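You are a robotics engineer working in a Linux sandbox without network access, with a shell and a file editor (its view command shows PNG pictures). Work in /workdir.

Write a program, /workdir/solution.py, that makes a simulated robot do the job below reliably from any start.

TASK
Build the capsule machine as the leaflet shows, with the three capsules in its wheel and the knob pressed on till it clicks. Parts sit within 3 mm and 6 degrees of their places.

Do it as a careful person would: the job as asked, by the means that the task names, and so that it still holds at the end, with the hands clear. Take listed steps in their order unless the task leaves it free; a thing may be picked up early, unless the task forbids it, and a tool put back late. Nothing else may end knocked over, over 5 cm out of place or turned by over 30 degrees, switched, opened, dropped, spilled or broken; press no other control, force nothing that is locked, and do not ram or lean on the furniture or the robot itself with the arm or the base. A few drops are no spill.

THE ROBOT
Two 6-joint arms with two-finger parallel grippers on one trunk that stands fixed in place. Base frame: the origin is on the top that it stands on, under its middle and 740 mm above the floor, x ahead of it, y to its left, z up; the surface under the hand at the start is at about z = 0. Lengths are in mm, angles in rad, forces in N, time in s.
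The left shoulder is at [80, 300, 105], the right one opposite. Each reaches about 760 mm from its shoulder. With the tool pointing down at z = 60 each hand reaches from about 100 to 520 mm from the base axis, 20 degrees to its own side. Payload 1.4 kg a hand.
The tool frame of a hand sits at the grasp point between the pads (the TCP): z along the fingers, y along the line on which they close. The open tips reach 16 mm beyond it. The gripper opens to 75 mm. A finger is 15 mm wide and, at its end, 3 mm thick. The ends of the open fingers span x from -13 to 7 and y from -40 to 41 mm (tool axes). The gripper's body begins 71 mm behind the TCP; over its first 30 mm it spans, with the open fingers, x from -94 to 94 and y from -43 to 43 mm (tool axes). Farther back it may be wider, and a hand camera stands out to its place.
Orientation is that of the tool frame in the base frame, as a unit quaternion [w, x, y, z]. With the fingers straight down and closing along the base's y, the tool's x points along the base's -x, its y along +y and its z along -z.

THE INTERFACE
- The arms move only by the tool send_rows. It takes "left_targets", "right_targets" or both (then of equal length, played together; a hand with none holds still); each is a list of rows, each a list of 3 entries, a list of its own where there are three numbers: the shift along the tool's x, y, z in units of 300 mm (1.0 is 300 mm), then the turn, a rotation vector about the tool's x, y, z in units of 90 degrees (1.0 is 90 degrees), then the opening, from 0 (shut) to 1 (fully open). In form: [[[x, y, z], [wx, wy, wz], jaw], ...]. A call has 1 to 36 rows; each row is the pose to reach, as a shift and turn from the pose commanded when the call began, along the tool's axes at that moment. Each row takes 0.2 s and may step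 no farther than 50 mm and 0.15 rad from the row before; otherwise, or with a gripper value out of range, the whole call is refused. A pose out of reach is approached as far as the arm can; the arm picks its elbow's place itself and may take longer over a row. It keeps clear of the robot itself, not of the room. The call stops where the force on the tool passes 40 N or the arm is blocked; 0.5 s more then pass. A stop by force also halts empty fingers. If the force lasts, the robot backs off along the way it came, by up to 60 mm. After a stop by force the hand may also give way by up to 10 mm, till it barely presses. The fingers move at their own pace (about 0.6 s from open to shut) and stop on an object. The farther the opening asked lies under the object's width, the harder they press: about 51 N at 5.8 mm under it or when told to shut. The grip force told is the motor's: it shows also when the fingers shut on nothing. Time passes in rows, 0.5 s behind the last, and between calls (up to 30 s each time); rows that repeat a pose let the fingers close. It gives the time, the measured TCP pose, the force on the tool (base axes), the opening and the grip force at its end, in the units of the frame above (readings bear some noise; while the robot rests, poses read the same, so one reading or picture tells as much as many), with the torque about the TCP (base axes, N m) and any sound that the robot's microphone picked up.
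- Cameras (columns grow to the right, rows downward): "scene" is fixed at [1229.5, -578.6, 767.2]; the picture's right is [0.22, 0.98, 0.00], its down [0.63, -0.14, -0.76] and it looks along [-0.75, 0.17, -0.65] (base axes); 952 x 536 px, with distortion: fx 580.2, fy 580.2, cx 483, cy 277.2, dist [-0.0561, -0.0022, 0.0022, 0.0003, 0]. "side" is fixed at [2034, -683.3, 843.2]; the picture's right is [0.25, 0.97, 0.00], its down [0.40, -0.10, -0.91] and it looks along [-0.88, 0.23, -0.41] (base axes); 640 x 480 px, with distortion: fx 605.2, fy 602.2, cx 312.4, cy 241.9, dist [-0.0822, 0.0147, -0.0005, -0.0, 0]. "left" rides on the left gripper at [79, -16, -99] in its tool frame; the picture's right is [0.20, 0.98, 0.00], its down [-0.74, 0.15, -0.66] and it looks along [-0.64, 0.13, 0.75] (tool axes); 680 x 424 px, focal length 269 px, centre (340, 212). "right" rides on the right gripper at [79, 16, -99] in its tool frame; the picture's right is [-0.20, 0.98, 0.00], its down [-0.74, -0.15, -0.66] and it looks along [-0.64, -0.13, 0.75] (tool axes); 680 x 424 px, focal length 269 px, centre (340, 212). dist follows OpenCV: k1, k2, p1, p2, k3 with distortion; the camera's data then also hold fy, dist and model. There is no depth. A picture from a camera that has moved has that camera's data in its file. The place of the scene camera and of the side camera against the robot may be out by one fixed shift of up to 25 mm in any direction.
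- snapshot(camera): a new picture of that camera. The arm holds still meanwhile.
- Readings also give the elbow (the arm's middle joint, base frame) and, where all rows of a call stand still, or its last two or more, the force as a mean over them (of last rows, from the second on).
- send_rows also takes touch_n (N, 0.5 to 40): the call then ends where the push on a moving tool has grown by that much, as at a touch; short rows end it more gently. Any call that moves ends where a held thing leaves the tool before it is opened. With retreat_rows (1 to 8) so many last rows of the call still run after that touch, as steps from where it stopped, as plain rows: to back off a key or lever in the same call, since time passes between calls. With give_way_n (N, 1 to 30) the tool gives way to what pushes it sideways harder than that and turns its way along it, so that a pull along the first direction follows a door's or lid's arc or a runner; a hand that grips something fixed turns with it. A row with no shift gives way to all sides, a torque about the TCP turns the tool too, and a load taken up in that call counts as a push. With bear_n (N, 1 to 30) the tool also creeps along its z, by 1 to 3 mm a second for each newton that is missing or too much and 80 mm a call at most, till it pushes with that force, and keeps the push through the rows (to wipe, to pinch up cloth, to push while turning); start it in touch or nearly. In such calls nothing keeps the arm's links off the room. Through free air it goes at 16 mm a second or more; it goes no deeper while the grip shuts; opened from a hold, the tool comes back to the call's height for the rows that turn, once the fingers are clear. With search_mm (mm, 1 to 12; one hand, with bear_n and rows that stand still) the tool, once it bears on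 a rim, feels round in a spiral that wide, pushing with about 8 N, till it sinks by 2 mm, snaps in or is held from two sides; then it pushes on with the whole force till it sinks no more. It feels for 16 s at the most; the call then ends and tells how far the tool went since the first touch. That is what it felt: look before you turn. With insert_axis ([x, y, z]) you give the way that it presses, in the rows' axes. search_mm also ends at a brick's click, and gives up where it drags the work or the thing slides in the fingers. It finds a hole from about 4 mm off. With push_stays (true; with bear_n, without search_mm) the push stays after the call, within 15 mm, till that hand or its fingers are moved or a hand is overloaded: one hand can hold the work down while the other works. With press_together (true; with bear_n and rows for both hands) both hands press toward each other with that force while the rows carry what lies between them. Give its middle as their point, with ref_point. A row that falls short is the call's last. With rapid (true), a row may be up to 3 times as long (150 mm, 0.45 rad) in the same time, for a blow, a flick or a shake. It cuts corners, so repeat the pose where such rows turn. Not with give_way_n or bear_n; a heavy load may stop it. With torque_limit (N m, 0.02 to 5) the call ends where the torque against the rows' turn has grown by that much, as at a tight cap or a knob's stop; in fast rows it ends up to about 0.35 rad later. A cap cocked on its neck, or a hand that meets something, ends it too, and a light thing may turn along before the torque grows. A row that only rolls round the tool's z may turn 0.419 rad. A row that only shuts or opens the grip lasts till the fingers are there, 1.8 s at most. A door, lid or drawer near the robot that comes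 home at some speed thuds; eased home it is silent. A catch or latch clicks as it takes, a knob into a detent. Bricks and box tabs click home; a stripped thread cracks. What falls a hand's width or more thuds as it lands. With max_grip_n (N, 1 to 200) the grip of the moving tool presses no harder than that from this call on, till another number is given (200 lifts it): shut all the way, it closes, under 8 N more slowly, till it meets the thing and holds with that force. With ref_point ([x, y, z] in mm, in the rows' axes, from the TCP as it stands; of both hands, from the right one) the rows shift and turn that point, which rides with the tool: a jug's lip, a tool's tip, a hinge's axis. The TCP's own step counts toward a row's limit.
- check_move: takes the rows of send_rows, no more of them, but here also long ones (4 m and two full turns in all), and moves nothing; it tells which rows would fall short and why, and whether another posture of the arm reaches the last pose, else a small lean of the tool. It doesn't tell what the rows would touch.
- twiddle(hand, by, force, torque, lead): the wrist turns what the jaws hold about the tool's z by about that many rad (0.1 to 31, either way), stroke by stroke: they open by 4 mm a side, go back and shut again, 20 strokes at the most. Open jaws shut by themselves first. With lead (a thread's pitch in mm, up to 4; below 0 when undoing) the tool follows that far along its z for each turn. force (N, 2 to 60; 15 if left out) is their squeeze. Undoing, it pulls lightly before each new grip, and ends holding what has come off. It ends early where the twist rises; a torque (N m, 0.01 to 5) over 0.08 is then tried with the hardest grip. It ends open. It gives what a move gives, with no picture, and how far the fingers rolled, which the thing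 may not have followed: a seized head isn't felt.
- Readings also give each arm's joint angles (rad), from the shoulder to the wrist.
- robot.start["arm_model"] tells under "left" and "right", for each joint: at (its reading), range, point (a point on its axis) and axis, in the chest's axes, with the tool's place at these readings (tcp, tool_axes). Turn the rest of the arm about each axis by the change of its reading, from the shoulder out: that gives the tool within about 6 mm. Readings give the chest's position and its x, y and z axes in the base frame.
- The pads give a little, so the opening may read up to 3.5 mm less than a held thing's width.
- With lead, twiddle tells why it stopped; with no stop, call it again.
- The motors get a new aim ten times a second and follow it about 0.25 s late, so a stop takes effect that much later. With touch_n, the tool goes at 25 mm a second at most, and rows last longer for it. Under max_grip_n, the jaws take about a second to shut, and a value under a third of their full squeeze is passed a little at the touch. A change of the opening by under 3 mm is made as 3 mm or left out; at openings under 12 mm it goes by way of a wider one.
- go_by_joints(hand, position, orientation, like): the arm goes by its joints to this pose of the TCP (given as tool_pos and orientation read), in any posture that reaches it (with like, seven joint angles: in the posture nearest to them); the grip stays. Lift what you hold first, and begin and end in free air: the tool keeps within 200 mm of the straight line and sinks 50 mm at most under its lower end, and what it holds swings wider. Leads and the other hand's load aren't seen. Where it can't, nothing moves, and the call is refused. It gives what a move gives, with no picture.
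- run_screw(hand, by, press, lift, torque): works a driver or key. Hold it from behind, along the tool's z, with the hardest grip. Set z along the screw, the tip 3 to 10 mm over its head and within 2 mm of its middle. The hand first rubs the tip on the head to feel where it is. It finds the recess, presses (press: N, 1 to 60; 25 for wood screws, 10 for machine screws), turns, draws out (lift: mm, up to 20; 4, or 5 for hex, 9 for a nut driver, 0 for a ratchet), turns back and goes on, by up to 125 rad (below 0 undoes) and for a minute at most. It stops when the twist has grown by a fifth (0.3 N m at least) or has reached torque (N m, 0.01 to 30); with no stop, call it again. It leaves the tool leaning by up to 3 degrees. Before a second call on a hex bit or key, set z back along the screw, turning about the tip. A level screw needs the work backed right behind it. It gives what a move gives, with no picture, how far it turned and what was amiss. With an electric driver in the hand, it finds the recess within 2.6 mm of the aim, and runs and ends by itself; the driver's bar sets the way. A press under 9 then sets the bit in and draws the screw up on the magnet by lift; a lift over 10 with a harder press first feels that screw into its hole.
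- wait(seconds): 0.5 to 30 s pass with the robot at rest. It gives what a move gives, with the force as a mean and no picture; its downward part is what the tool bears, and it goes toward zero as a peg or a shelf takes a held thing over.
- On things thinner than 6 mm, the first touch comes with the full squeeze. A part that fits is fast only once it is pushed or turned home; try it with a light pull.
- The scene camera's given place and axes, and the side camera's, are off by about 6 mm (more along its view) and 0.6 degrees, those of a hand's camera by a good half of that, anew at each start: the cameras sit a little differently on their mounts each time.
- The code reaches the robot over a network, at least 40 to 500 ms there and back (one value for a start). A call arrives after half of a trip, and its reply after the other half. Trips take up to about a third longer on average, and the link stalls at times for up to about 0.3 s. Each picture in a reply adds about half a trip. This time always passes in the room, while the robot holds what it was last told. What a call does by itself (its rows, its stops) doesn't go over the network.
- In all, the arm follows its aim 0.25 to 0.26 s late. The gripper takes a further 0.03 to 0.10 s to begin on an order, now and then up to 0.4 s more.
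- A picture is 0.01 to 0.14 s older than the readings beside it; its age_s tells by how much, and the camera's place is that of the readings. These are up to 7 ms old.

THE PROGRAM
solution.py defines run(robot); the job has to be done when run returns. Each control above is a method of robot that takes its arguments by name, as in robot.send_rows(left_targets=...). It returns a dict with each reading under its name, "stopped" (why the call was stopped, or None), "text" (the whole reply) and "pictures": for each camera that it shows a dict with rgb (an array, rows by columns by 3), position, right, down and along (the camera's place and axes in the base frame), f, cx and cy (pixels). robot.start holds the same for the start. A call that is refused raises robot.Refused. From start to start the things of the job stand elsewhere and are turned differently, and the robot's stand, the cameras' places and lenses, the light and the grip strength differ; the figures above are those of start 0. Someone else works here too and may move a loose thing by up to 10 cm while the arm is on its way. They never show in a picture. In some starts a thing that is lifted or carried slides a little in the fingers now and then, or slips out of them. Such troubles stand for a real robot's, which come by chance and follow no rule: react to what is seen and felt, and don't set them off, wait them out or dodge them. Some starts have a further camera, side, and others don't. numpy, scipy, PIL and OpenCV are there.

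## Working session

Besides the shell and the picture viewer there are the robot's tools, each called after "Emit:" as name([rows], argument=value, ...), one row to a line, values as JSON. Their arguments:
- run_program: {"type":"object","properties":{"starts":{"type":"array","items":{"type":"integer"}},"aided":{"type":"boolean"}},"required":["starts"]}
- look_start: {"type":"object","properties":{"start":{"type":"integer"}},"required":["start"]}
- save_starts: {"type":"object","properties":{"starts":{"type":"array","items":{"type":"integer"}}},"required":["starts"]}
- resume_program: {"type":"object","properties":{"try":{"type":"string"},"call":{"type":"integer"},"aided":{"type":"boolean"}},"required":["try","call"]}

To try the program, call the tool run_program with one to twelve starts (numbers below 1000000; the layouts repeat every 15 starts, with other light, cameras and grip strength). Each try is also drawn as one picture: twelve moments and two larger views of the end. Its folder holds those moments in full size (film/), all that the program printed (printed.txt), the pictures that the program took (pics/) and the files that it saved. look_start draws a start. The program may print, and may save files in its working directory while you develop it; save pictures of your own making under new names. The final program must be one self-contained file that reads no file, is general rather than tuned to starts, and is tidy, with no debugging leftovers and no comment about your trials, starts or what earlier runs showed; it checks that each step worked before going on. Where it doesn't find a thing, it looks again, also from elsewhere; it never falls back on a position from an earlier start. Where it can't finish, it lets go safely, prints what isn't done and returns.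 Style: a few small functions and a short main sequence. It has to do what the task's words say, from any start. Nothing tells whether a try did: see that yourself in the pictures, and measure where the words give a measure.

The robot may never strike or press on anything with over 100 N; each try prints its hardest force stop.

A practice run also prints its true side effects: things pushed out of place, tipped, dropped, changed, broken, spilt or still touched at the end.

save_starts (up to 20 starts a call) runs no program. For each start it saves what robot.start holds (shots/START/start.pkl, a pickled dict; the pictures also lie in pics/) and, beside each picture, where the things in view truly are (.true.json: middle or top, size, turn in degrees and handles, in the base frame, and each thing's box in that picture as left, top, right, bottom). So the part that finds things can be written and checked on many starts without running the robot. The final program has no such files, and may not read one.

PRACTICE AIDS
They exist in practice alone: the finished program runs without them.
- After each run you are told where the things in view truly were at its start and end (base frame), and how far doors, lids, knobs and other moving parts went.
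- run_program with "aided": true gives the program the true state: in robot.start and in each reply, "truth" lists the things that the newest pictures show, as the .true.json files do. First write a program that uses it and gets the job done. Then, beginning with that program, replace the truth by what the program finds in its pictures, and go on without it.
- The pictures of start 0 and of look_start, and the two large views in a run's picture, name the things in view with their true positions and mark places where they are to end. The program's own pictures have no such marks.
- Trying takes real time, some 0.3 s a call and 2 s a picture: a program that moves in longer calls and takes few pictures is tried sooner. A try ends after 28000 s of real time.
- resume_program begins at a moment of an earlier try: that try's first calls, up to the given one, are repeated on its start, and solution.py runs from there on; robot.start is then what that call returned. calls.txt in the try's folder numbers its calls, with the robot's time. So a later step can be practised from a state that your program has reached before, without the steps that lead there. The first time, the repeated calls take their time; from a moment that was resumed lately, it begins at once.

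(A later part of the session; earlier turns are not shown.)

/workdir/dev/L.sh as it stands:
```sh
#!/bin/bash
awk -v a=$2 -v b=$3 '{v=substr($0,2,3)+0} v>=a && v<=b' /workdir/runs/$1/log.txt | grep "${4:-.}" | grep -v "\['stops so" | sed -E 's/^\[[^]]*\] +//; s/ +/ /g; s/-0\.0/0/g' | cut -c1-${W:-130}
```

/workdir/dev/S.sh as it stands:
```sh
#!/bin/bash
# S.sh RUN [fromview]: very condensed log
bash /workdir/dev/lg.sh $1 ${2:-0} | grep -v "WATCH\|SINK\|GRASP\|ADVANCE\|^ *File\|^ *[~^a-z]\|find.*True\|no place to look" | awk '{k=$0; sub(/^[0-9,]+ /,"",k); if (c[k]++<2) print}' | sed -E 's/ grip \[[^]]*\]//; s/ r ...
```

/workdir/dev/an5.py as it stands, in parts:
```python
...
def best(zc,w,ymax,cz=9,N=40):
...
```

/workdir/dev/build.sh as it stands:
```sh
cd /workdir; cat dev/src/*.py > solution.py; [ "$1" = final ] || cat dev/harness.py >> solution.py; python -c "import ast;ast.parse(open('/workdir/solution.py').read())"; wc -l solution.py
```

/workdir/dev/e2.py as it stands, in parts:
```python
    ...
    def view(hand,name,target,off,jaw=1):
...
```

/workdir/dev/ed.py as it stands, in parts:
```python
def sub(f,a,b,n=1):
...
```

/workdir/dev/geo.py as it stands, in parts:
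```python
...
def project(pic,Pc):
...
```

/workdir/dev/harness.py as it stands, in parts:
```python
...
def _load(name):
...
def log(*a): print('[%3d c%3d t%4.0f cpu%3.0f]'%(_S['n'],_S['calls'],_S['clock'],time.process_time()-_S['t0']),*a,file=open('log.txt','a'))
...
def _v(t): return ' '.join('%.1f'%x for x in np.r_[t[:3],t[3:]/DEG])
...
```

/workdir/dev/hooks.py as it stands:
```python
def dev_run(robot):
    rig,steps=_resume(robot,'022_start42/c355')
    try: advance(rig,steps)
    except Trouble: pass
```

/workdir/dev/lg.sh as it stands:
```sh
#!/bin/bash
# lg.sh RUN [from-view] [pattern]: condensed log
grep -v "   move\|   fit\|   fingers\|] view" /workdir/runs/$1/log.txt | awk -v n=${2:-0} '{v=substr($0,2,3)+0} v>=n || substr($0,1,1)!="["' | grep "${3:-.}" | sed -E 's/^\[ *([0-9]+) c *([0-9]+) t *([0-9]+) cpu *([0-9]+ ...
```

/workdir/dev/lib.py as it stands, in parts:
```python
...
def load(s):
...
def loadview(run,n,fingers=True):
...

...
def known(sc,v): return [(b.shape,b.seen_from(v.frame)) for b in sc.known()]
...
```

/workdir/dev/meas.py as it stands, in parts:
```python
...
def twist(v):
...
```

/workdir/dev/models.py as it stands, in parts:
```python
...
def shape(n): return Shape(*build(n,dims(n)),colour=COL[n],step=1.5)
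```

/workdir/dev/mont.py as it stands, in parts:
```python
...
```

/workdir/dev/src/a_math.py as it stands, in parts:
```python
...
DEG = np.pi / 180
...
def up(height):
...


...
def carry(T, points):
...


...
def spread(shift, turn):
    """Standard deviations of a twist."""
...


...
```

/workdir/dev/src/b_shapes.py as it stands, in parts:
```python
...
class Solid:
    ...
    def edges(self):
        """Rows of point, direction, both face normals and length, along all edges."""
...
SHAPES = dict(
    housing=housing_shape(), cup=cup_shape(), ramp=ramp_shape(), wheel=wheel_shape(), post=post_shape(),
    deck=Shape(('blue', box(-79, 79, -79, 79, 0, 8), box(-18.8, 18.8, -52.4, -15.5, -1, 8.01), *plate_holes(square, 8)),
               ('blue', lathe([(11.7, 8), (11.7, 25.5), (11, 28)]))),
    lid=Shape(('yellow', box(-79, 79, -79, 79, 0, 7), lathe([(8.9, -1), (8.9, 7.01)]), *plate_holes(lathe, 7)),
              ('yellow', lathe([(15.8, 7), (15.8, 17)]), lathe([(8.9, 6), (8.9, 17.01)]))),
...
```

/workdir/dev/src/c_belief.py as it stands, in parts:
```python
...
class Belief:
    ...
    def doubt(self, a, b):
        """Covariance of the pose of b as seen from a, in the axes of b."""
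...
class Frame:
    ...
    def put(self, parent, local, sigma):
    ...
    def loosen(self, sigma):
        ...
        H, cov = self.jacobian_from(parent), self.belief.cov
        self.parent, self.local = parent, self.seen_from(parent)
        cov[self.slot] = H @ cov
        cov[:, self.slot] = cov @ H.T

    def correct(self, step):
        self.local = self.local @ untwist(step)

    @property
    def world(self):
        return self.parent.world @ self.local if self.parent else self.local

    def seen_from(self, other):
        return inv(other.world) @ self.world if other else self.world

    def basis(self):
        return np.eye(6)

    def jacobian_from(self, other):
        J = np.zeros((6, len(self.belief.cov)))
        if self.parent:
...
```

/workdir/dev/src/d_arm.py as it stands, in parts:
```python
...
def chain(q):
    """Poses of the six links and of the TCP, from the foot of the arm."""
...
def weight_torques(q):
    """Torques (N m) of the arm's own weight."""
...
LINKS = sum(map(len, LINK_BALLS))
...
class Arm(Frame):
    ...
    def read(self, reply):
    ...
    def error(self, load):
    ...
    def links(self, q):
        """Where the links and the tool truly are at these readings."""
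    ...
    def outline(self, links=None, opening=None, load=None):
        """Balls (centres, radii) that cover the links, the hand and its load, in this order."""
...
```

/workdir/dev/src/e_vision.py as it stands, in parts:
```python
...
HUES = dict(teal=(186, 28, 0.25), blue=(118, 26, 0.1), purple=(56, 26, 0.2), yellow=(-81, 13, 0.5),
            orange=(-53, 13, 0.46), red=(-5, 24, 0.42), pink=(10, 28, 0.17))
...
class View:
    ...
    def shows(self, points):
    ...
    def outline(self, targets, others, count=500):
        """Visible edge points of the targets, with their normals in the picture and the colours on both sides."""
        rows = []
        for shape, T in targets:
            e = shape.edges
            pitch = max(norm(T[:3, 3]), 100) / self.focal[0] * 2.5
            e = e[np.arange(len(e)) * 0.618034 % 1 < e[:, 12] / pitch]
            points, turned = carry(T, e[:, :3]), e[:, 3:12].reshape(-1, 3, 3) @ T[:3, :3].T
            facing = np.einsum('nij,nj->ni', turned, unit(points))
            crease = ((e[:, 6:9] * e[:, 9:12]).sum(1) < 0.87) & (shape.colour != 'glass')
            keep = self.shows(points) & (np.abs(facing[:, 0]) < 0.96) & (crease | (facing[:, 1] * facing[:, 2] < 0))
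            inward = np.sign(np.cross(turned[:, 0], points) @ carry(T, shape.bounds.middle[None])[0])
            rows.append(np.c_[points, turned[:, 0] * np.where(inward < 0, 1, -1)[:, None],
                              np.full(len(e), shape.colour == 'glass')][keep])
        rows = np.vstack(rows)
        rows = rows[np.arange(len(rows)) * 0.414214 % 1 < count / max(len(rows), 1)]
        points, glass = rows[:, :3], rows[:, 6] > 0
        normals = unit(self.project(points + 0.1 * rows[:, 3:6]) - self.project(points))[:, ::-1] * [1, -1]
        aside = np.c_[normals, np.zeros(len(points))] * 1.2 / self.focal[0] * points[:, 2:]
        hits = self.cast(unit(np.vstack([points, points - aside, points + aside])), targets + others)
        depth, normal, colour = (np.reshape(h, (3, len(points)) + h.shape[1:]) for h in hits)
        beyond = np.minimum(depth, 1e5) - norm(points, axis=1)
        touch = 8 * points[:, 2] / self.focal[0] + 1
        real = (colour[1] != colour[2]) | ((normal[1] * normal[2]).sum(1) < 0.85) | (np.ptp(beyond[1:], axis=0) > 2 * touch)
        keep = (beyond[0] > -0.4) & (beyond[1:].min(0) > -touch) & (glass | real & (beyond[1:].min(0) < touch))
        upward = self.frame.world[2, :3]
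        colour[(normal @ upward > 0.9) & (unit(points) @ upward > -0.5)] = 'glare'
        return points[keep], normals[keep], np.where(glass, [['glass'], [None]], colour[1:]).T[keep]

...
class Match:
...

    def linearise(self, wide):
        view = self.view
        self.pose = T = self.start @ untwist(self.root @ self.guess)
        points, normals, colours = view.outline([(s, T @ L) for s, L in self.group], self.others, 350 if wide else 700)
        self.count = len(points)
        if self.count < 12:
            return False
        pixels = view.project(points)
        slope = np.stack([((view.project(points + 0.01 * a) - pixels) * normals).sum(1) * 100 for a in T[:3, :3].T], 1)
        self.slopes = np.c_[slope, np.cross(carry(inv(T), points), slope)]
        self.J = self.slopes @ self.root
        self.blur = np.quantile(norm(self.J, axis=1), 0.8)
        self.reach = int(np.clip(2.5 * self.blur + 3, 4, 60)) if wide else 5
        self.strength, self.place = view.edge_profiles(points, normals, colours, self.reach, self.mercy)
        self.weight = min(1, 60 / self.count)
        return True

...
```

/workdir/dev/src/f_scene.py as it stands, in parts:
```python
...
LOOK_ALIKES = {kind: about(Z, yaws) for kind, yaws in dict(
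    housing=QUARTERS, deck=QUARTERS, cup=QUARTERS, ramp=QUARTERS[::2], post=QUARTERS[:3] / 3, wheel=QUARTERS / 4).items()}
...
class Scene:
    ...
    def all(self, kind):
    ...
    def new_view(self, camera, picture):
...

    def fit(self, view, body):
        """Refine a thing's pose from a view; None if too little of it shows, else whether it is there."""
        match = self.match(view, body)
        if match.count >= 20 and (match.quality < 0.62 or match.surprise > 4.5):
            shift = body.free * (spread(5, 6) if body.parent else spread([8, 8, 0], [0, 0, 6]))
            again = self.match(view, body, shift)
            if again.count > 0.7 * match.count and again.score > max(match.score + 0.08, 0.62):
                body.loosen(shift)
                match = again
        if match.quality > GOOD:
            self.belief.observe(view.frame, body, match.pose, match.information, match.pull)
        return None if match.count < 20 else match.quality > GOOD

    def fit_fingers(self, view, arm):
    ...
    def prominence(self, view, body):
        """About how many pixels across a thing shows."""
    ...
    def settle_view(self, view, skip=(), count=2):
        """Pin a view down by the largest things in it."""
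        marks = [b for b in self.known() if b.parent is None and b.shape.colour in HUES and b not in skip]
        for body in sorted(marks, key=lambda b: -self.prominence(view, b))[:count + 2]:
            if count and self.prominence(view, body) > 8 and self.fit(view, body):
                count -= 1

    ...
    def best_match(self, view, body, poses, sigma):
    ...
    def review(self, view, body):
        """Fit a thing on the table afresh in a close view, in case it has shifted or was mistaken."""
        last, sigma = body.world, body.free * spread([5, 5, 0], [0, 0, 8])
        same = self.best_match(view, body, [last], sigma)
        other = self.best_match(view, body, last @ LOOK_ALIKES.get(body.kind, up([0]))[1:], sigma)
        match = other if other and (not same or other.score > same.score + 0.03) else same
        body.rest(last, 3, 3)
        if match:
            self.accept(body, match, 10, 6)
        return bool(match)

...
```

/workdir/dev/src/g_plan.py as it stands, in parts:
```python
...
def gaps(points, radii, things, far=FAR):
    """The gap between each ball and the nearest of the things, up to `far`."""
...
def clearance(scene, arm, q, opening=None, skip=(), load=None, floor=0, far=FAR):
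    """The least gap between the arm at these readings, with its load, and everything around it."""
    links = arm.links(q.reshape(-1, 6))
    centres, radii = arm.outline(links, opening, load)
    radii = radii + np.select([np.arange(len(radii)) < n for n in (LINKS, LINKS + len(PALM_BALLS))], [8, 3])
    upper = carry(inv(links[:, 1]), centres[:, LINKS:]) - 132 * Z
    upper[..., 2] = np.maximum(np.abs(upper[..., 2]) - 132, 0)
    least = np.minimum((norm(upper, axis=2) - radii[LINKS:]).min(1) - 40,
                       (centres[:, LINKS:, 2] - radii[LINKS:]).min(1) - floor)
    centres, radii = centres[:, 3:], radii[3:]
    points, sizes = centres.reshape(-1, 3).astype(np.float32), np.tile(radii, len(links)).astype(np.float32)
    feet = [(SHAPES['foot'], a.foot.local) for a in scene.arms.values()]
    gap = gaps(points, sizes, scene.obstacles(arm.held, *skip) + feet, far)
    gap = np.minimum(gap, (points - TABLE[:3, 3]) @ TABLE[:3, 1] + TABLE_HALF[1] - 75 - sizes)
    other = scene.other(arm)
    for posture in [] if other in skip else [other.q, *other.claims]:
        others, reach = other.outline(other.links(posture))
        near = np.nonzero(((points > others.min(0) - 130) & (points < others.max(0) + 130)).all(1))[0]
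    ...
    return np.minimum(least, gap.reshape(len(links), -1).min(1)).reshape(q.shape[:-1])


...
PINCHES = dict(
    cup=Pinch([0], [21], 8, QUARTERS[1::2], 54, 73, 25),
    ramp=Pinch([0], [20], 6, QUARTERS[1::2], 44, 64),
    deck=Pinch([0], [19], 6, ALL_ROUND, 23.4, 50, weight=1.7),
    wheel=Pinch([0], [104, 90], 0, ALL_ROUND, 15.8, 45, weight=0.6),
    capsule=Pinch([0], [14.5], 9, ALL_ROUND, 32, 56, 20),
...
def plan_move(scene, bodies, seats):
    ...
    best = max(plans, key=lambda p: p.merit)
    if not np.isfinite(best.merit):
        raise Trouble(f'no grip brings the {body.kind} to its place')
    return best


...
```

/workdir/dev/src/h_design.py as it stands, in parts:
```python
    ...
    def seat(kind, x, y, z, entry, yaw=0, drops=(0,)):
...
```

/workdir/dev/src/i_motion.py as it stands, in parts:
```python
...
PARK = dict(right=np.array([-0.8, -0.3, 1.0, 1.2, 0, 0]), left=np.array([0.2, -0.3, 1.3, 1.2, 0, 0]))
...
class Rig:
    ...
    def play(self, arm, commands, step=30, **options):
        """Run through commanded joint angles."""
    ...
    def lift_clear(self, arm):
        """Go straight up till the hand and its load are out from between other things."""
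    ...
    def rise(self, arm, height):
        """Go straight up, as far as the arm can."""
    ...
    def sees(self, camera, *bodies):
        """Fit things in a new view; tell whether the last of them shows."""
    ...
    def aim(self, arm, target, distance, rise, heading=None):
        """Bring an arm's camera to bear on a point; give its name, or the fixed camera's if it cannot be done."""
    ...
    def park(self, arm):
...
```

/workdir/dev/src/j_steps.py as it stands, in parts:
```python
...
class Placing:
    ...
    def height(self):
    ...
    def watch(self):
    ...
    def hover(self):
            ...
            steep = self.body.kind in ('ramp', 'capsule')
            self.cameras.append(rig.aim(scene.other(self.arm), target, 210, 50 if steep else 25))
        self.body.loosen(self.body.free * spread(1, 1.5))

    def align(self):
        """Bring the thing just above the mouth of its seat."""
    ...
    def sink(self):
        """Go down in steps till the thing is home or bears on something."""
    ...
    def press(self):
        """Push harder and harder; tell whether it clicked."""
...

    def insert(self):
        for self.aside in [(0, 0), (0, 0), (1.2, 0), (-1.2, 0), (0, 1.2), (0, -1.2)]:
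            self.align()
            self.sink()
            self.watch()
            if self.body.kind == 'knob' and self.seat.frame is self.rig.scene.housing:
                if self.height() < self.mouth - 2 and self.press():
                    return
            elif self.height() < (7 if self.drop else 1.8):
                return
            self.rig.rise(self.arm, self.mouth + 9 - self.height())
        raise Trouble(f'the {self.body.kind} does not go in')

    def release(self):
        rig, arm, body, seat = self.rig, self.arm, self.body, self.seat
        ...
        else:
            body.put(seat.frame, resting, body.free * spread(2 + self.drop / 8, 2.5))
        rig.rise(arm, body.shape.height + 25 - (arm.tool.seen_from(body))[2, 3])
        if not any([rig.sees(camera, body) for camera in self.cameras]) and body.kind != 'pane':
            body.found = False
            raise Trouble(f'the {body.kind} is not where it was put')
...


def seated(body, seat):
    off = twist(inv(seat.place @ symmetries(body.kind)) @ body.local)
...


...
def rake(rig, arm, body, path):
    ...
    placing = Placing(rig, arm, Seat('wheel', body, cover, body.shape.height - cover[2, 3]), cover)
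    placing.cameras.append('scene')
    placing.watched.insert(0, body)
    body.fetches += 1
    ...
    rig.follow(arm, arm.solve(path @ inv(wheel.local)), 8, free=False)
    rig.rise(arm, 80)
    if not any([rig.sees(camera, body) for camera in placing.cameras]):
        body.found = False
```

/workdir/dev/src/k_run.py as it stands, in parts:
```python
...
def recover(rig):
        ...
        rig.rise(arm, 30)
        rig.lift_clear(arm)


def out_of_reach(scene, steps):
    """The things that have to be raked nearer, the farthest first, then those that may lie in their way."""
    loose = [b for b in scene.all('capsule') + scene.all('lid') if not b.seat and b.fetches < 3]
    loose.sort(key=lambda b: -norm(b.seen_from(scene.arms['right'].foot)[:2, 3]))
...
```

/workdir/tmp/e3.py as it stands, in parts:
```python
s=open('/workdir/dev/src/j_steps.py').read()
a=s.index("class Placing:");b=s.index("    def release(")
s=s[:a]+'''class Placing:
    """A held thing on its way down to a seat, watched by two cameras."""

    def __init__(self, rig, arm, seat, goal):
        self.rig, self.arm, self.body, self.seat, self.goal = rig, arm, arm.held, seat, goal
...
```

```bash
cd /workdir; grep -n "leaflet" -A2 dev/src/b_shapes.py | cut -c1-200 | head -12; ls shots | tr '\n' ' '; python - <<'E'
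import json,glob
exec(open('/workdir/dev/lib.py').read())
for f in glob.glob('/workdir/shots/13/pics/*scene*.true.json'):
    d=json.load(open(f));d=d['things'] if isinstance(d,dict) else d
    print([ (t['name'],t.get('centre'),t.get('yaw'),t.get('size')) for t in d if 'leaf' in t['name'] or 'stand' in t['name']], len(d))
for c in ('289','314'):
    sc=_load('/workdir/runs/022_start43/c%s.pkl'%c)['scene'];L=sc.all('leaflet')[0];print(_v(twist(L.world)),carry(L.world,L.shape.bounds.corners).round().tolist())
E
python dev/top.py 13 2>&1 | tail -1
```

```text
146:def leaflet_shape():
147-    face = prism(-210, 210, [(0, 0), (150, 261), (151, 260.5), (1, 0)])
148-    steps = [box(-214, 214, 152 * k, 300 - 135 * k, 0, 264 * k + 22) for k in np.arange(12) / 12]
--
162:    leaflet=leaflet_shape(),
163-    mast=Shape((None, lathe([(50, 0), (50, 40)])), (None, lathe([(45, 40), (28, 70), (24, 100)])),
164-               (None, lathe([(18, 100), (18, 900)]))),
0 1 10 11 12 123456 13 14 15 16 17 19 2 20 21 22 23 24 25 26 27 28 29 33 4 48 5 5003 6 7 77777 8 9 [] 16
470.2 -607.4 0.0 0.0 0.0 131.5 [[609.0, -765.0, 0.0], [609.0, -765.0, 261.0], [496.0, -865.0, 0.0], [496.0, -865.0, 261.0], [331.0, -450.0, 0.0], [331.0, -450.0, 261.0], [218.0, -550.0, 0.0], [218.0, -550.0, 261.0]]
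467.2 -609.6 0.0 0.0 0.0 131.3 [[606.0, -767.0, 0.0], [606.0, -767.0, 261.0], [492.0, -867.0, 0.0], [492.0, -867.0, 261.0], [329.0, -452.0, 0.0], [329.0, -452.0, 261.0], [215.0, -551.0, 0.0], [215.0, -551.0, 261.0]]
```

Emit:
look_start(start=43)

```text
clock: 0.0
left_tool_pos: [397.5, 294.7, 116.2]
left_orientation: [-0.007, -0.003, 1.0, -0.004]
left_ft_force: [0.1, -0.3, 0.0]
left_wrist_torque: [-0.02, -0.03, -0.03]
left_opening: 75.0
left_finger_force: 0.1
left_joint angles: [0.009, 0.442, 0.0, 1.323, 1.391, 1.562, 0.014]
left_elbow: [193.1, 299.0, 344.1]
right_tool_pos: [84.3, -544.1, 125.7]
right_orientation: [-0.015, 0.021, 1.0, 0.006]
right_ft_force: [0.9, 0.2, -0.3]
right_wrist_torque: [-0.03, 0.01, -0.01]
right_opening: 75.0
right_finger_force: 0.1
right_joint angles: [-1.285, -0.045, 0.0, 1.874, 1.333, 1.595, -1.241]
right_elbow: [62.0, -307.9, 369.0]
chest position: [0.0, 0.1, 104.9]
chest axes: [[1.0, 0.0, 0.0], [0.0, 1.0, 0.0], [0.0, 0.0, 1.0]]
pictures: runs/024_start43/pics/000_scene.png, runs/024_start43/pics/000_right.png, runs/024_start43/pics/000_left.png, runs/024_start43/pics/000_side.png
```

```bash
cd /workdir; python - <<'E'
import json,glob
exec(open('/workdir/dev/lib.py').read())
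sc=_load('/workdir/runs/022_start43/c289.pkl')['scene'];L=sc.all('leaflet')[0]
P=np.loadtxt('/workdir/runs/022_start43/plays.txt');a=sc.arms['right']
for call in (299,301,305,308,310):
    a.q=P[(P[:,0]<=call)&(P[:,1]==1)][-1,15:21]*DEG;a.load=weight_torques(a.q);a.correct(np.zeros(18))
    C,R=a.outline();g=gaps(C.astype(np.float32),R,[(L.shape,L.world)],100);k=g.argmin();print(call,k,g[k].round(),carry(inv(L.world),C[k][None]).round())
im=cv2.imread('runs/024_start43/pics/000_scene.png');cv2.imwrite('tmp/a.png',im[60:420,150:750])
E
```

```text
299 14 48.0 [[157. -13. 172.]]
301 14 43.0 [[156. -11. 164.]]
305 14 39.0 [[157. -11. 156.]]
308 14 31.0 [[151.  -3. 153.]]
310 14 27.0 [[151.   1. 153.]]
```

View /workdir/tmp/a.png

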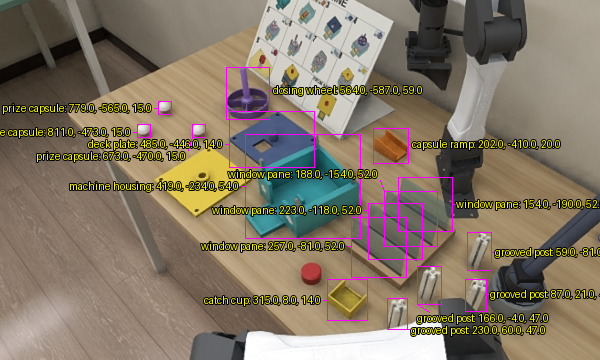

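```bash
cd /workdir; python - <<'E'
import json,glob
exec(open('/workdir/dev/lib.py').read())
sc=_load('/workdir/runs/022_start43/c289.pkl')['scene'];L=sc.all('leaflet')[0]
pic=json.load(open('runs/024_start43/pics/000_scene.json'));im=cv2.imread('runs/024_start43/pics/000_scene.png');pic['rgb']=im[...,::-1].copy()
P=np.loadtxt('/workdir/runs/022_start43/plays.txt');a=sc.arms['right']
a.q=P[(P[:,0]<=299)&(P[:,1]==1)][-1,15:21]*DEG;a.load=weight_torques(a.q);a.correct(np.zeros(18))
v=sc.new_view('scene',pic);s=2.2
im=cv2.resize(im,None,fx=s,fy=s)
for p in v.project(carry(L.seen_from(v.frame),L.shape.edges[::4,:3])): cv2.circle(im,tuple((p*s).astype(int)),1,(0,0,255),-1)
C,R=a.outline();c=carry(inv(v.frame.world),C)
for p,r in list(zip(v.project(c),R*580/c[:,2]))[:LINKS]: cv2.circle(im,tuple((p*s).astype(int)),int(r*s),(0,255,0),1)
cv2.imwrite('tmp/a.png',im[int(0*s):int(240*s),int(340*s):int(700*s)])
E
```

```text
(no output)
```

View /workdir/tmp/a.png

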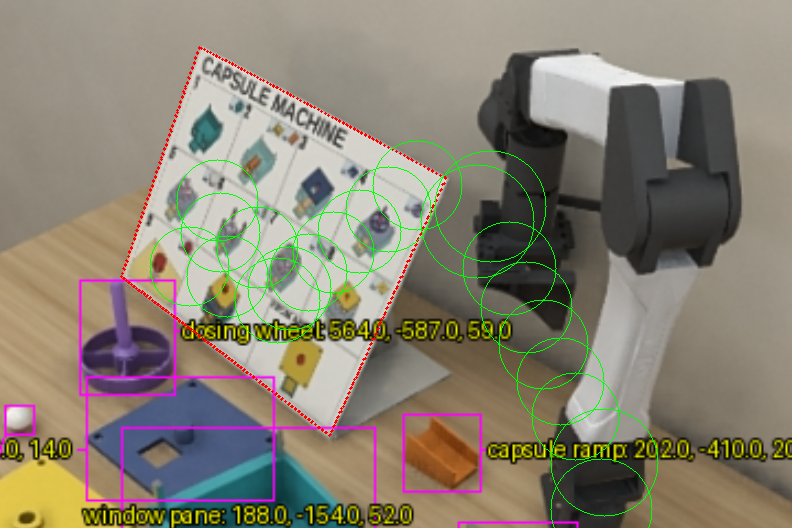

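```bash
cd /workdir; grep "leant" runs/016_start6/log.txt | cut -c1-100 | head -3; cat > tmp/lf.py <<'E'
import glob
exec(open('/workdir/dev/lib.py').read())
for run in sorted(glob.glob('runs/02[12]_*')):
    P=np.loadtxt(run+'/plays.txt');cs=sorted(glob.glob(run+'/c*.pkl'),key=lambda f:int(f.split('/c')[-1][:-4]))
    if len(cs)<4: continue
    sc=_load(cs[3])['scene'];L=sc.all('leaflet')[0];a=sc.arms['right'];P=P[P[:,1]==1]
    C,R=a.outline(a.links(P[:,15:21]*DEG));g=gaps(C.reshape(-1,3).astype(np.float32),np.tile(R,len(P)),[(L.shape,L.world)],100).reshape(len(P),-1)[:,:LINKS]
    i,k=np.unravel_index(g.argmin(),g.shape);L2=_load(cs[-1])['scene'].all('leaflet')[0];print(run[5:],int(P[i,0]),k,g[i,k].round(),carry(inv(L.world),C[i,k][None])[0].round(),(P[i,15:21]).round(),'moved',_v(twist(inv(L.world)@L2.world)))
E
python tmp/lf.py
```

```text
[311 c1374 t1976 cpu  8]    said ['the right forearm leant on something, up to 14 N', 'stops so far:
021_start1 319 14 67.0 [258. -27. 165.] [-32.   1. 156. -70.  -4.  -1.] moved 0.6 3.0 0.0 0.0 0.0 -0.2
021_start14 203 7 27.0 [200.  59. 262.] [-41.  54.  55.  -8. -43. -11.] moved 4.7 3.9 0.0 0.0 0.0 -0.2
021_start4 355 14 30.0 [173.   1. 161.] [-43.  25. 125. -58. -65.  -6.] moved -4.1 -4.0 0.0 0.0 0.0 0.3
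021_start7 316 2 88.0 [298. -32. 148.] [-26.  32. 107. -50. -16.  -4.] moved 1.3 1.7 0.0 0.0 0.0 -0.3
022_start30 361 14 13.0 [225.  17. 150.] [-40.  18. 137. -66. -73.  -5.] moved -2.9 1.1 0.0 0.0 0.0 0.1
022_start31 448 14 31.0 [111.   7. 171.] [-43.  26. 120. -55. -34.  -3.] moved 3.2 1.4 0.0 0.0 0.0 -0.3
022_start34 452 14 15.0 [ 64.  -2. 122.] [-43.  50.  92. -76. -82.  18.] moved 3.9 11.0 0.0 0.0 0.0 -1.0
022_start37 1516 8 35.0 [198.  66. 290.] [115. -46. 145.  57.  10.  25.] moved -14.5 -13.9 0.0 0.0 0.0 1.3
022_start42 271 14 26.0 [196.   9. 165.] [-45.  17. 136. -63. -26.  -1.] moved 1.0 -2.6 0.0 0.0 0.0 0.1
022_start43 122 16 24.0 [227.  44. 212.] [-37. -14. 138.  49.  -1.   5.] moved 0.3 6.0 0.0 0.0 0.0 -0.3
022_start44 516 14 53.0 [198. -15. 178.] [-27.  14. 137. -56.  -1.  -1.] moved -0.6 0.4 0.0 0.0 0.0 0.1
```

```bash
cd /workdir; bash dev/S.sh 022_start37 | grep -v "REL \(cup\|ramp\|deck\|wheel\|caps\|post\)\|PLAN \(cup\|ramp\|deck\|wheel\|caps\|post\).* H " | head -14; W=125 bash dev/L.sh 022_start37 491 493 "move r\|WATCH\|TROU" | tail -4;  W=125 bash dev/L.sh 022_start37 202 205 "fit.*hous\|view\|TROU\|said" | tail -8; bash dev/lg.sh 022_start31 23 "WATCH\|REL" | head -3;  bash dev/lg.sh 022_start31 137 "WATCH\|SINK" | head -5; W=100 bash dev/L.sh 022_start31 88 94 "fit.*wheel\|view"
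```

```text
9,15 find post3 False 
11,17 PLAN cup R m34 tilt 24 to table 363 -43 0 0 0 30
14,30 ! cup has moved
15,33 PLAN cup R m34 tilt 16 to table 184 131 0 0 0 -90
38,149 ! cup does not go in
39,152 PLAN cup R m35 tilt 15 to table 184 131 0 0 0 -90
119,483 ! cup does not go in
213,791 PLAN ramp R m24 tilt 16 to table 452 -131 0 0 0 30
239,904 ! ramp does not sit in its place
240,907 PLAN ramp R m23 tilt 24 to table 452 -131 0 0 0 120
280,1055 RAKEPLAN capsule0 r 766 m101 tilt 88 z 104 from [ 766. -531.] to [ 520. -458.] r 509
286,1081 RAKEPLAN capsule0 r 766 m83 tilt 89 z 102 from [ 766. -531.] to [ 528. -432.] r 509
299,1114 RAKEPLAN capsule2 r 728 m83 tilt 89 z 103 from [ 729. -652.] to [ 518. -579.] r 508
309,1138 find capsule2 False 
move r 87 to [ 376. -276. 226.] miss [ 0.1 -0.4 1.1] [-0.1 -0.4 0.2 -0.3 0. 0. ] F [-2. -1. -3.] open 3.1
WATCH pane 2.1 -18.5 90.5 -11.6 -1.6 -2.4 | m84 TRUE -1.3 2.2 87.0 yaw 0.0
TROUBLE out of reach for the right arm
move r 3 to [ 376. -276. 229.] miss [ 0.1 0. -0.5] [ 0. -0.2 0.4 -0.4 0. 0. ] F [-2. 0. -4.] open 3.1
view scene
fit v202 housing True q0.73 n234 s0.5 | 0 0.0 0 0 0.0 0
view right
fit v203 housing True q0.75 n193 s1.1 | -0.2 -0.3 -0.5 0 0.0 0.0
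view left
fit v204 housing True q0.53 n255 s1.4 | 12.2 29.5 19.3 1.2 2.1 -2.6
view right
fit v205 housing True q0.68 n189 s1.5 | 1.5 0.0 0.8 0.0 -0.1 -0.2
23,63 WATCH cup 0.7 -0.8 -0.2 0.5 0 0.1 | m7 TRUE 0.5 -0.2 0 yaw 0
25,69 RELEASE cup 1.5 -0.1 -1.7 -3.8 -9.1 3.1 | m7 TRUE 0.5 -0.2 0 yaw 0
32,92 WATCH cup 0.7 -2.6 24.0 -0.7 -0.2 0.2 | m10 
138,457 WATCH wheel -8.1 -3.1 38.0 -1.3 1.6 -0.3 | m10 
139,468 WATCH wheel -1.8 -3.1 22.3 -1.0 0.4 0.1 | m10 
140,474 WATCH wheel -0.5 -1.7 20.9 -0.5 0.5 0.2 | m10 
141,480 WATCH wheel -0.7 -1.8 20.0 -0.5 0.4 0.2 | m10 
141,495 SINK wheel 1.5 -0.6 8.1 -0.8 0 0.1 | m10 
view scene
fit v88 wheel True q0.78 n362 s0.3 | 0.0 0 0.0 0 0.0 0
view right
view scene
fit v90 wheel True q0.77 n362 s2.8 | 6.4 -1.8 0.0 0 0.0 -12.9
view right
view scene
fit v92 wheel True q0.77 n361 s2.3 | -0.3 0.1 0.0 0 0.0 13.3
view right
view right
fit v94 wheel True q0.75 n101 s3.7 | 1.6 2.3 -0.8 0 -0.2 5.0
```

```bash
cd /workdir; for k in pane cup ramp post capsule; do echo -n "$k: "; cat runs/02[12]*/log.txt | grep "fit v.* $k\|RELEASE $k" | grep -B2 "RELEASE.*TRUE" | sed -E 's/^\[[^]]*\] +//' | awk '/^fit/{printf "%s/%s ",substr($5,3),substr($6,2)} /^REL/{printf "| "}' | cut -c1-520; echo; done; bash dev/lg.sh 022_start37 19 "WATCH\|SINK" | head -6;  bash dev/lg.sh 022_start37 84 "PLAN\|WATCH\|SINK" | head -9
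```

```text
pane: .75/77 .42/39 | .86/65 .64/50 | .74/68 .61/41 | .83/75 .00/5 | .78/70 .49/83 | .87/69 .82/34 | .71/70 .79/79 | .68/79 .57/48 | .82/78 .61/53 | .83/64 .75/56 | .75/103 .87/50 | .65/84 .78/16 | 

cup: .69/224 .62/56 | .70/176 .74/156 | .77/183 .74/82 | .77/187 .73/145 | .78/178 .41/55 | .68/223 .69/59 | .70/209 .64/67 | .78/176 .71/160 | .79/189 .67/142 | .72/202 .55/114 | .74/174 .76/113 | .78/178 .58/115 | 

ramp: .74/216 .47/93 | .74/265 .77/192 | .72/263 .65/79 | .71/263 .71/159 | .72/259 .39/83 | .72/236 .68/130 | .69/258 .63/77 | .69/263 .71/25 | .69/260 .54/119 | .68/258 .42/82 | .70/259 .45/97 | .71/259 .72/196 | 

post: .78/167 .82/157 | .80/172 .84/162 | .78/175 .79/252 | .71/175 .85/258 | .80/172 .79/259 | .82/174 .83/254 | .75/179 .84/142 | .83/172 .78/55 | .80/170 .80/229 | .84/160 .78/139 | .83/169 .72/243 | .80/174 .80/260 | .79/172 .79/175 | .79/156 .83/256 | .81/165 .83/260 | .79/172 .77/209 | 

capsule: .88/29 .64/13 | .72/35 .00/10 | .87/23 .77/21 | .80/38 .68/18 | .81/28 .69/22 | .82/29 .42/13 | .84/33 .68/23 | .82/20 .82/27 | .86/33 .00/10 | .84/33 .63/23 | .00/8 .62/18 | .79/42 .00/11 | .79/24 .79/33 | .79/14 .72/27 | .82/27 .47/23 | .84/34 .63/22 | 

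21,57 WATCH cup 4.0 1.0 28.8 -0.1 0 -0.5 | m10 
22,63 WATCH cup -0.3 -0.7 17.9 -0.1 -0.1 0 | m10 
22,73 SINK cup -1.1 -0.1 2.1 0.1 0.3 0 | m10 
23,74 WATCH cup -0.1 0.2 2.2 0.3 0.2 0.1 | m10 
24,76 WATCH cup 1.4 0.4 16.3 0.1 -0.3 0.1 | m10 
24,84 SINK cup -0.7 0.5 1.3 0.1 0.4 0 | m10 
85,355 WATCH cup -1.1 -4.2 15.0 0.2 0.4 0.6 | m7 TRUE 0.1 2.0 10.0 yaw 2.0
87,362 WATCH cup -1.3 -3.9 16.4 -0.8 0.3 0.3 | m7 TRUE 0.1 2.0 12.0 yaw 2.0
87,376 SINK cup 2.6 1.4 1.8 0.3 -0.4 -0.9 | m7 
89,378 WATCH cup -1.2 -10.9 2.8 0.3 -0.5 -1.0 | m7 TRUE 0 -5.0 0 yaw 1.0
91,381 WATCH cup 0.4 -3.4 11.8 2.2 -0.3 -0.8 | m7 TRUE -1.3 0.6 7.0 yaw 1.0
93,388 WATCH cup -1.3 -4.1 15.8 -0.8 0.2 0.2 | m7 TRUE -2.7 0.7 11.0 yaw 1.0
95,393 WATCH cup 0.3 -3.6 15.1 -0.2 0.1 0.9 | m7 TRUE -0.6 1.3 10.0 yaw 2.0
97,400 WATCH cup 1.1 -3.6 16.3 -0.1 0.3 1.0 | m7 TRUE -1.4 2.0 11.0 yaw 2.0
97,414 SINK cup -0.5 -2.8 7.4 -0.8 0.6 -0.3 | m7 
```

```bash
cd /workdir; cat > dev/V.sh <<'E'
#!/bin/bash
# V.sh RUN v0 v1 [camera]: one line per view
awk -v a=$2 -v b=$3 '{v=substr($0,2,3)+0} v>=a && v<=b {sub(/^\[[^]]*\] +/,""); if ($1=="view") printf "\n%d %s:",v,substr($2,1,1); if ($1=="fit" && $2=="v" v) printf " %s %s%s/%s s%.0f d%.0f,%.0f;",substr($3,1,4),substr($4,1,1),substr($5,3),substr($6,2),substr($7,2),sqrt($9*$9+$10*$10+$11*$11),sqrt($12*$12+$13*$13+$14*$14)} END{print ""}' /workdir/runs/$1/log.txt | grep "^[0-9]* ${4:-.}:" | cut -c1-${W:-140}
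E
bash dev/V.sh 022_start37 1 89 l; bash dev/V.sh 022_start37 80 88 r; echo; bash dev/V.sh 022_start42 1 104 l | awk 'NR<6||NR%3==0'
```

```text
80 r: lid T.82/305 s3 d2,0; hous T.71/192 s3 d2,0; cup F.51/203 s3 d0,0;
82 r: lid T.84/312 s1 d1,0; hous T.69/194 s2 d0,0; cup F.51/220 s3 d0,0;
84 r: lid T.81/318 s2 d1,0; hous T.68/174 s2 d4,0; cup F.50/226 s3 d0,0;
86 r: lid T.84/319 s2 d2,0; hous T.69/189 s3 d1,0; cup F.51/226 s3 d0,0;
88 r: lid T.73/260 s1 d0,0; hous F.65/178 s4 d0,0; ramp T.73/57 s2 d1,0; cup F.37/182 s3 d0,0;

53 l: hous F.25/181 s2 d0,0; whee F.24/171 s3 d0,0; deck T.51/212 s2 d46,7;
55 l: hous F.28/229 s2 d0,0; whee F.36/140 s4 d0,0; lid F.63/138 s4 d0,0; deck F.48/273 s2 d0,0;
57 l: hous F.32/162 s3 d0,0; whee F.32/170 s3 d0,0; lid F.62/137 s4 d0,0; deck F.44/387 s3 d0,0;
59 l: hous F.30/213 s3 d0,0; whee F.36/165 s3 d0,0; lid F.63/136 s4 d0,0; deck F.46/411 s3 d0,0;
```

```bash
cd /workdir; for r in runs/02[12]_*; do echo -n "${r:5}:$(grep -c 'no place' $r/log.txt) "; done; echo; python - <<'E'
exec(open('/workdir/dev/lib.py').read())
import glob
for run in ('022_start37','022_start42','022_start34'):
    sc=_load(sorted(glob.glob('runs/%s/c0*.pkl'%run))[0])['scene']
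    for a in sc.arms.values():
        d=sc.doubt(a);print(run,a.hand,'doubt %.0f'%d,clearance(sc,a,np.array([PARK[a.hand],a.q]),far=200).round())
E
bash dev/V.sh 022_start37 1 18; sed -n '/^def rebuilt/,/^def /p;/^def loadview/,/^def /p' dev/lib.py | head -30
```

```text
021_start0:0 021_start1:2 021_start13:0 021_start14:0 021_start4:0 021_start7:0 022_start30:8 022_start31:8 022_start34:6 022_start37:11 022_start42:8 022_start43:1 022_start44:9 
022_start37 right doubt 41 [57. 57.]
022_start37 left doubt 41 [57. 57.]
022_start42 right doubt 41 [57. 57.]
022_start42 left doubt 40 [57. 57.]
022_start34 right doubt 41 [57. 57.]
022_start34 left doubt 40 [57. 57.]
1 s:
2 s: hous T.68/280 s1 d1,0; lid T.73/288 s1 d1,0;
3 s: hous T.71/271 s1 d1,0; lid T.73/287 s1 d0,0;
4 s: hous T.70/271 s1 d0,0; lid T.74/286 s0 d0,0;
5 s: hous T.70/271 s1 d0,0; lid T.74/286 s0 d0,0;
6 s: hous T.74/327 s1 d0,0; lid T.74/286 s0 d0,0;
7 s: hous T.74/327 s1 d0,0; lid T.74/286 s0 d0,0;
8 s: hous T.75/325 s1 d0,0; lid T.74/286 s0 d0,0;
9 s: hous T.74/325 s1 d0,0; lid T.74/286 s0 d0,0; rack T.82/427 s1 d0,0;
10 s: hous T.74/325 s1 d0,0; lid T.75/287 s0 d0,0;
11 s: hous T.74/329 s1 d0,0; lid T.75/287 s0 d0,0; deck T.72/306 s1 d0,0; whee T.75/376 s1 d0,0; lid T.75/286 s0 d0,0; ramp T.76/106 s0 d0,0
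12 r: lid T.87/271 s2 d16,3; whee T.83/274 s1 d1,0;
13 r: lid T.85/253 s2 d4,0; whee T.83/260 s1 d1,0; cup T.77/271 s2 d1,0;
14 r: lid T.86/246 s1 d1,0; whee T.81/263 s2 d1,0; cup T.77/270 s2 d0,0;
15 s: hous T.73/321 s1 d0,0; lid T.75/286 s0 d0,0; deck T.71/306 s0 d0,0; whee T.75/376 s1 d0,0; lid T.74/286 s0 d0,0; ramp N.00/11 s0 d0,0;
16 r: lid T.87/257 s1 d1,0; whee T.82/290 s2 d1,0;
17 r: lid T.86/253 s2 d2,0; whee T.82/273 s1 d0,0; cup T.75/273 s3 d1,0;
18 r: lid T.86/242 s4 d2,0; whee T.82/262 s1 d0,0; cup T.75/276 s2 d0,0;
def loadview(run,n,fingers=True):
    d=_load(glob.glob('/workdir/runs/%s/v%03d.pkl'%(run,n))[0]);p=d['picture'];p['rgb']=cv2.imdecode(p['rgb'],-1)
    return d['scene'],d['camera'],p

def runtruth(run):
def rebuilt(run,n,back=7):
    """State just before view n+1, with the last views rebuilt."""
    d=_load('/workdir/runs/%s/v%03d.pkl'%(run,n+1));sc=d['scene'];fr=d['frames'][-back:];sc.spare=sc.spare[:-len(d['frames'])]
    for k,f in enumerate(fr):
        m=n-len(fr)+1+k;s0,cam,p=loadview(run,m);v=s0.new_view(cam,p)
        if cam!='scene' and not s0.arms[cam].held: s0.fit_fingers(v,s0.arms[cam])
        v.frame,v.n,v.rgb=f,m,p['rgb'];sc.views.append(v)
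    return sc
```

```bash
cd /workdir; cat dev/ed.py; python - <<'E'
exec(open('dev/ed.py').read())
sub('g','centres, radii = centres[:, 3:], radii[3:]','centres, radii = centres[:, 4:], radii[4:]')
sub('e','''    def linearise(self, wide):''','''    @property
    def doubtful(self):
        return self.count >= 20 and (self.quality < 0.62 or self.surprise > 4.5)

    def linearise(self, wide):''')
sub('f','''        if match.count >= 20 and (match.quality < 0.62 or match.surprise > 4.5):
            shift = body.free * (spread(5, 6) if body.parent else spread([8, 8, 0], [0, 0, 6]))
            again = self.match(view, body, shift)
            if again.count > 0.7 * match.count and again.score > max(match.score + 0.08, 0.62):
''','''        if match.doubtful:
            shift = self.play(body)
            again = self.match(view, body, shift)
            luck = 0.5 * np.count_nonzero(shift) / match.count
            if again.count > 0.7 * match.count and again.score - luck > max(match.score + 0.06, 0.6):
''')
sub('f','''    def fit(self, view, body):''','''    def play(self, body):
        """How far a thing may have shifted unnoticed."""
        if body.kind == 'pane' and body.parent is not self.rack:
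            return spread([5, 0, 5], [0, 6, 0])
        return body.free * (spread(5, 6) if body.parent else spread([8, 8, 0], [0, 0, 6]))

    def fit(self, view, body):''')
sub('f','''        """Pin a view down by the largest things in it."""
        marks = [b for b in self.known() if b.parent is None and b.shape.colour in HUES and b not in skip]
        for body in sorted(marks, key=lambda b: -self.prominence(view, b))[:count + 2]:
''','''        """Pin a view down by the largest things in it; an onlooker that disagrees is itself in error."""
        marks = [b for b in self.known() if b.parent is None and b.shape.colour in HUES and b not in skip]
        marks.sort(key=lambda b: -self.prominence(view, b))
        onlooker = view.camera in self.arms and self.other(self.arms[view.camera]).held
        if onlooker and marks and self.match(view, marks[0]).doubtful:
            view.frame.loosen(spread(4, 2.5))
        for body in marks[:count + 2]:
''')
sub('f','''        same = self.best_match(view, body, [last], sigma)
        other = self.best_match(view, body, last @ LOOK_ALIKES.get(body.kind, up([0]))[1:], sigma)
        match = other if other and (not same or other.score > same.score + 0.03) else same
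''','''        same = self.best_match(view, body, [last], sigma * (np.r_[1, 1, 1, 1, 1, 0.3] if body.kind == 'wheel' else 1))
        other = self.best_match(view, body, last @ LOOK_ALIKES.get(body.kind, up([0]))[1:], sigma)
        match = other if other and (not same or other.score > same.score + 0.01 + 4 / other.count) else same
''')
sub('j','''    def insert(self):
        for self.aside in [(0, 0), (0, 0), (1.2, 0), (-1.2, 0), (0, 1.2), (0, -1.2)]:
            self.align()
            self.sink()
            self.watch()
            if self.body.kind == 'knob' and self.seat.frame is self.rig.scene.housing:
                if self.height() < self.mouth - 2 and self.press():
                    return
            elif self.height() < (7 if self.drop else 1.8):
                return
''','''    def insert(self):
        scene, felt = self.rig.scene, 0
        home = 12 if self.seat.frame is scene.table else 7 if self.drop else 4 if self.mouth > 40 else 1.8
        for self.aside in [(0, 0), (0, 0), (1.2, 0), (-1.2, 0), (0, 1.2), (0, -1.2)]:
            self.align()
            self.sink()
            felt += self.height() < home + 1
            self.watch()
            if self.body.kind == 'knob' and self.seat.frame is scene.housing:
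                if self.height() < self.mouth - 2 and self.press():
                    return
            elif self.height() < home or felt == 2:
                return
''')
sub('j','''        if not any([rig.sees(camera, body) for camera in self.cameras]) and body.kind != 'pane':
''','''        if not shows(rig, arm, body, self.cameras):
''')
sub('j','''def seated(body, seat):''','''def shows(rig, arm, body, cameras):
    """Whether a thing is seen where it is thought to be, if need be from new sides."""
    others = (rig.aim(arm, body.world[:3, 3], 150 + body.shape.height, 60, heading) for heading in (0, 2, 4))
    return any(rig.sees(camera, body) for camera in itertools.chain(cameras, others))


def seated(body, seat):''')
sub('j','''            self.cameras.append(rig.aim(scene.other(self.arm), target, 210, 50 if steep else 25))
''','''            self.cameras.append(rig.aim(scene.other(self.arm), target, 210, 50 if steep else 25))
        elif self.body.kind == 'wheel':
            self.cameras.append('scene')
''')
sub('j','''    placing.cameras.append('scene')
''','')
sub('k','''        rig.lift_clear(arm)
''','''        rig.lift_clear(arm)
    for arm in rig.scene.arms.values():
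        if not arm.held:
            with contextlib.suppress(Trouble):
                rig.park(arm)
''')
sub('g','''    if not np.isfinite(best.merit):
        raise''','''    if not np.isfinite(best.merit):
        body.found = body.parent is not None
        raise''')
E
> dev/hooks.py; bash dev/build.sh; cat > tmp/t1.py <<'E'
exec(open('/workdir/dev/lib.py').read())
for n in (121,123):
    sc,cam,p=loadview('023_start42',n);H=sc.housing.world;v=sc.new_view(cam,p);sc.fit_fingers(v,sc.arms[cam]);c=sc.all('capsule')[0];a=c.seen_from(sc.housing)
    sc.settle_view(v,[c]);print(sc.fit(v,c),_v(twist(inv(H)@sc.housing.world)),'|',_v(twist(inv(a)@c.seen_from(sc.housing))),sc.match(v,sc.housing).quality)
E
python tmp/t1.py
```

```text
def sub(f,a,b,n=1):
    import glob
    f=glob.glob('/workdir/dev/src/%s_*.py'%f)[0] if len(f)==1 else f
    s=open(f).read();assert a in s,(f,a);open(f,'w').write(s.replace(a,b,n))
1958 solution.py
True 0.2 -0.2 0.0 0.0 0.0 -0.0 | -0.8 0.9 1.6 0.0 0.0 0.0 0.67303455
True 0.2 0.2 0.0 0.0 0.0 0.2 | -0.5 0.3 0.9 -0.0 0.0 -0.2 0.67938477
```

```bash
cd /workdir; for r in 34:90:92 37:307:309 43:124:128; do IFS=: read a b c <<< $r; W=200 bash dev/L.sh 022_start$a $b $c "fit.*capsule\|find" | cut -c1-42 | tr '\n' ';' | cut -c1-330; echo; done; grep -n "def sample_edges\|e\[:, 12\]\|self.edges\|self.radius" dev/src/b_shapes.py | head; python - <<'E'
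exec(open('/workdir/dev/lib.py').read())
print({k:(round(s.radius),s.edges[:,12].mean().round(1)) for k,s in SHAPES.items() if k in PINCHES})
E
```

```text
fit v90 capsule0 None q0.00 n11 s0.0 | 0.0;fit v91 capsule1 True q0.87 n31 s2.5 | 1.4;fit v91 capsule2 True q0.87 n29 s0.3 | 0 0;find capsule0 False ;

fit v307 capsule2 None q0.88 n13 s0.4 | 0.;fit v308 capsule0 True q0.85 n22 s0.7 | -0;fit v308 capsule1 True q0.87 n27 s0.3 | 0 ;find capsule2 False ;

fit v124 capsule0 None q0.00 n11 s0.0 | 0.;fit v125 capsule1 True q0.68 n20 s0.3 | 0 ;fit v125 capsule2 True q0.76 n23 s0.7 | 0.;find capsule0 False ;find capsule0 False ;find capsule0 False ;find capsule0 False ;find capsule0 False ;

82:        self.edges = np.vstack(self.rims)
88:        self.radius = norm(self.bounds.half)
{'cup': (39, np.float64(1.5)), 'ramp': (45, np.float64(1.5)), 'wheel': (98, np.float64(1.6)), 'post': (50, np.float64(1.5)), 'deck': (113, np.float64(1.6)), 'lid': (112, np.float64(1.6)), 'knob': (29, np.float64(1.7)), 'capsule': (27, np.float64(1.9)), 'pane': (74, np.float64(1.5))}
```

```bash
cd /workdir; python - <<'E'
exec(open('dev/ed.py').read())
sub('e',"/ self.focal[0] * 2.5","/ self.focal[0] * (2.5 if shape.radius > 30 else 1.6)")
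sub('j','''    rig.rise(arm, 80)
    if not any([rig.sees(camera, body) for camera in placing.cameras]):
        body.found = False
''','''    rig.rise(arm, 80)
''')
sub('j','''            body.put(seat.frame, resting, body.free * spread(2 + self.drop / 8, 2.5))
''','''            body.put(seat.frame, resting, body.free * spread(0.5, 0.5))
            body.loosen(rig.scene.play(body) * (0.3 + self.drop / 40))
''')
E
bash dev/build.sh; for f in $(grep -l "held thing left" runs/*/log.txt); do echo $f; grep -B4 -m1 "held thing left" $f | grep "move\|said" | sed -E 's/^\[[^]]*\] +//; s/ +/ /g' | cut -c1-330; done 2>/dev/null | tail -14; bash dev/V.sh 022_start44 300 305
```

```text
1957 solution.py
runs/010_start0/log.txt
move r 5 to [448. -67. 29.] miss [-4.2 -2.5 -3.6] [-0. -0.2 1.1 0. -0.2 0.1] F [-2. -1. 0.] open 75.0
move r 6 to [448. -67. 29.] miss [-0.5 -0.8 1.1] [-0. 0. -0.3 0.5 0. -0. ] F [-5. -2. -0.] open 75.0
move r 2 to [448. -67. 29.] miss [-0.5 -0.3 -3.3] [ 0.1 0.1 0.5 -0.5 0.2 0.1] F [ 0. -0. 0.] open 75.0
runs/015_start6/log.txt
move r 45 to [141. 48. 111.] miss [ 0.5 -2.5 -1.9] [-0.2 -0.2 0.6 -0. -0.1 -0.2] F [-1. 1. -2.] open 21.3
said ['heard: thud', 'stopped in row 12 (right hand): the held thing left the tool; the commanded pose is now the measured one']
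runs/022_start31/log.txt
said ['stopped in row 1 (right hand): the held thing left the tool; the commanded pose is now the measured one']
runs/022_start44/log.txt
move r 45 to [206. 21. 111.] miss [-0.1 -1.3 0.3] [-0. -0.2 0.2 0.1 0. -0.1] F [-0. -1. -2.] open 11.6
said ['stopped in row 1 (right hand): the held thing left the tool; the commanded pose is now the measured one']
300 r: knob T.54/63 s2 d1,0; post T.73/140 s2 d1,0;
301 r: knob T.83/71 s3 d2,0; post F.51/147 s2 d0,0;
302 s: hous N.00/2 s0 d0,0; lid N.00/0 s0 d0,0; knob N.00/0 s0 d0,0; lid N.00/0 s0 d0,0; knob N.00/0 s0 d0,0;
303 s: hous N.00/2 s0 d0,0; lid N.00/0 s0 d0,0; knob N.00/0 s0 d0,0;
304 r: knob F.50/47 s2 d0,0;
305 r: knob F.35/50 s1 d0,0; post T.80/154 s2 d1,0;
```

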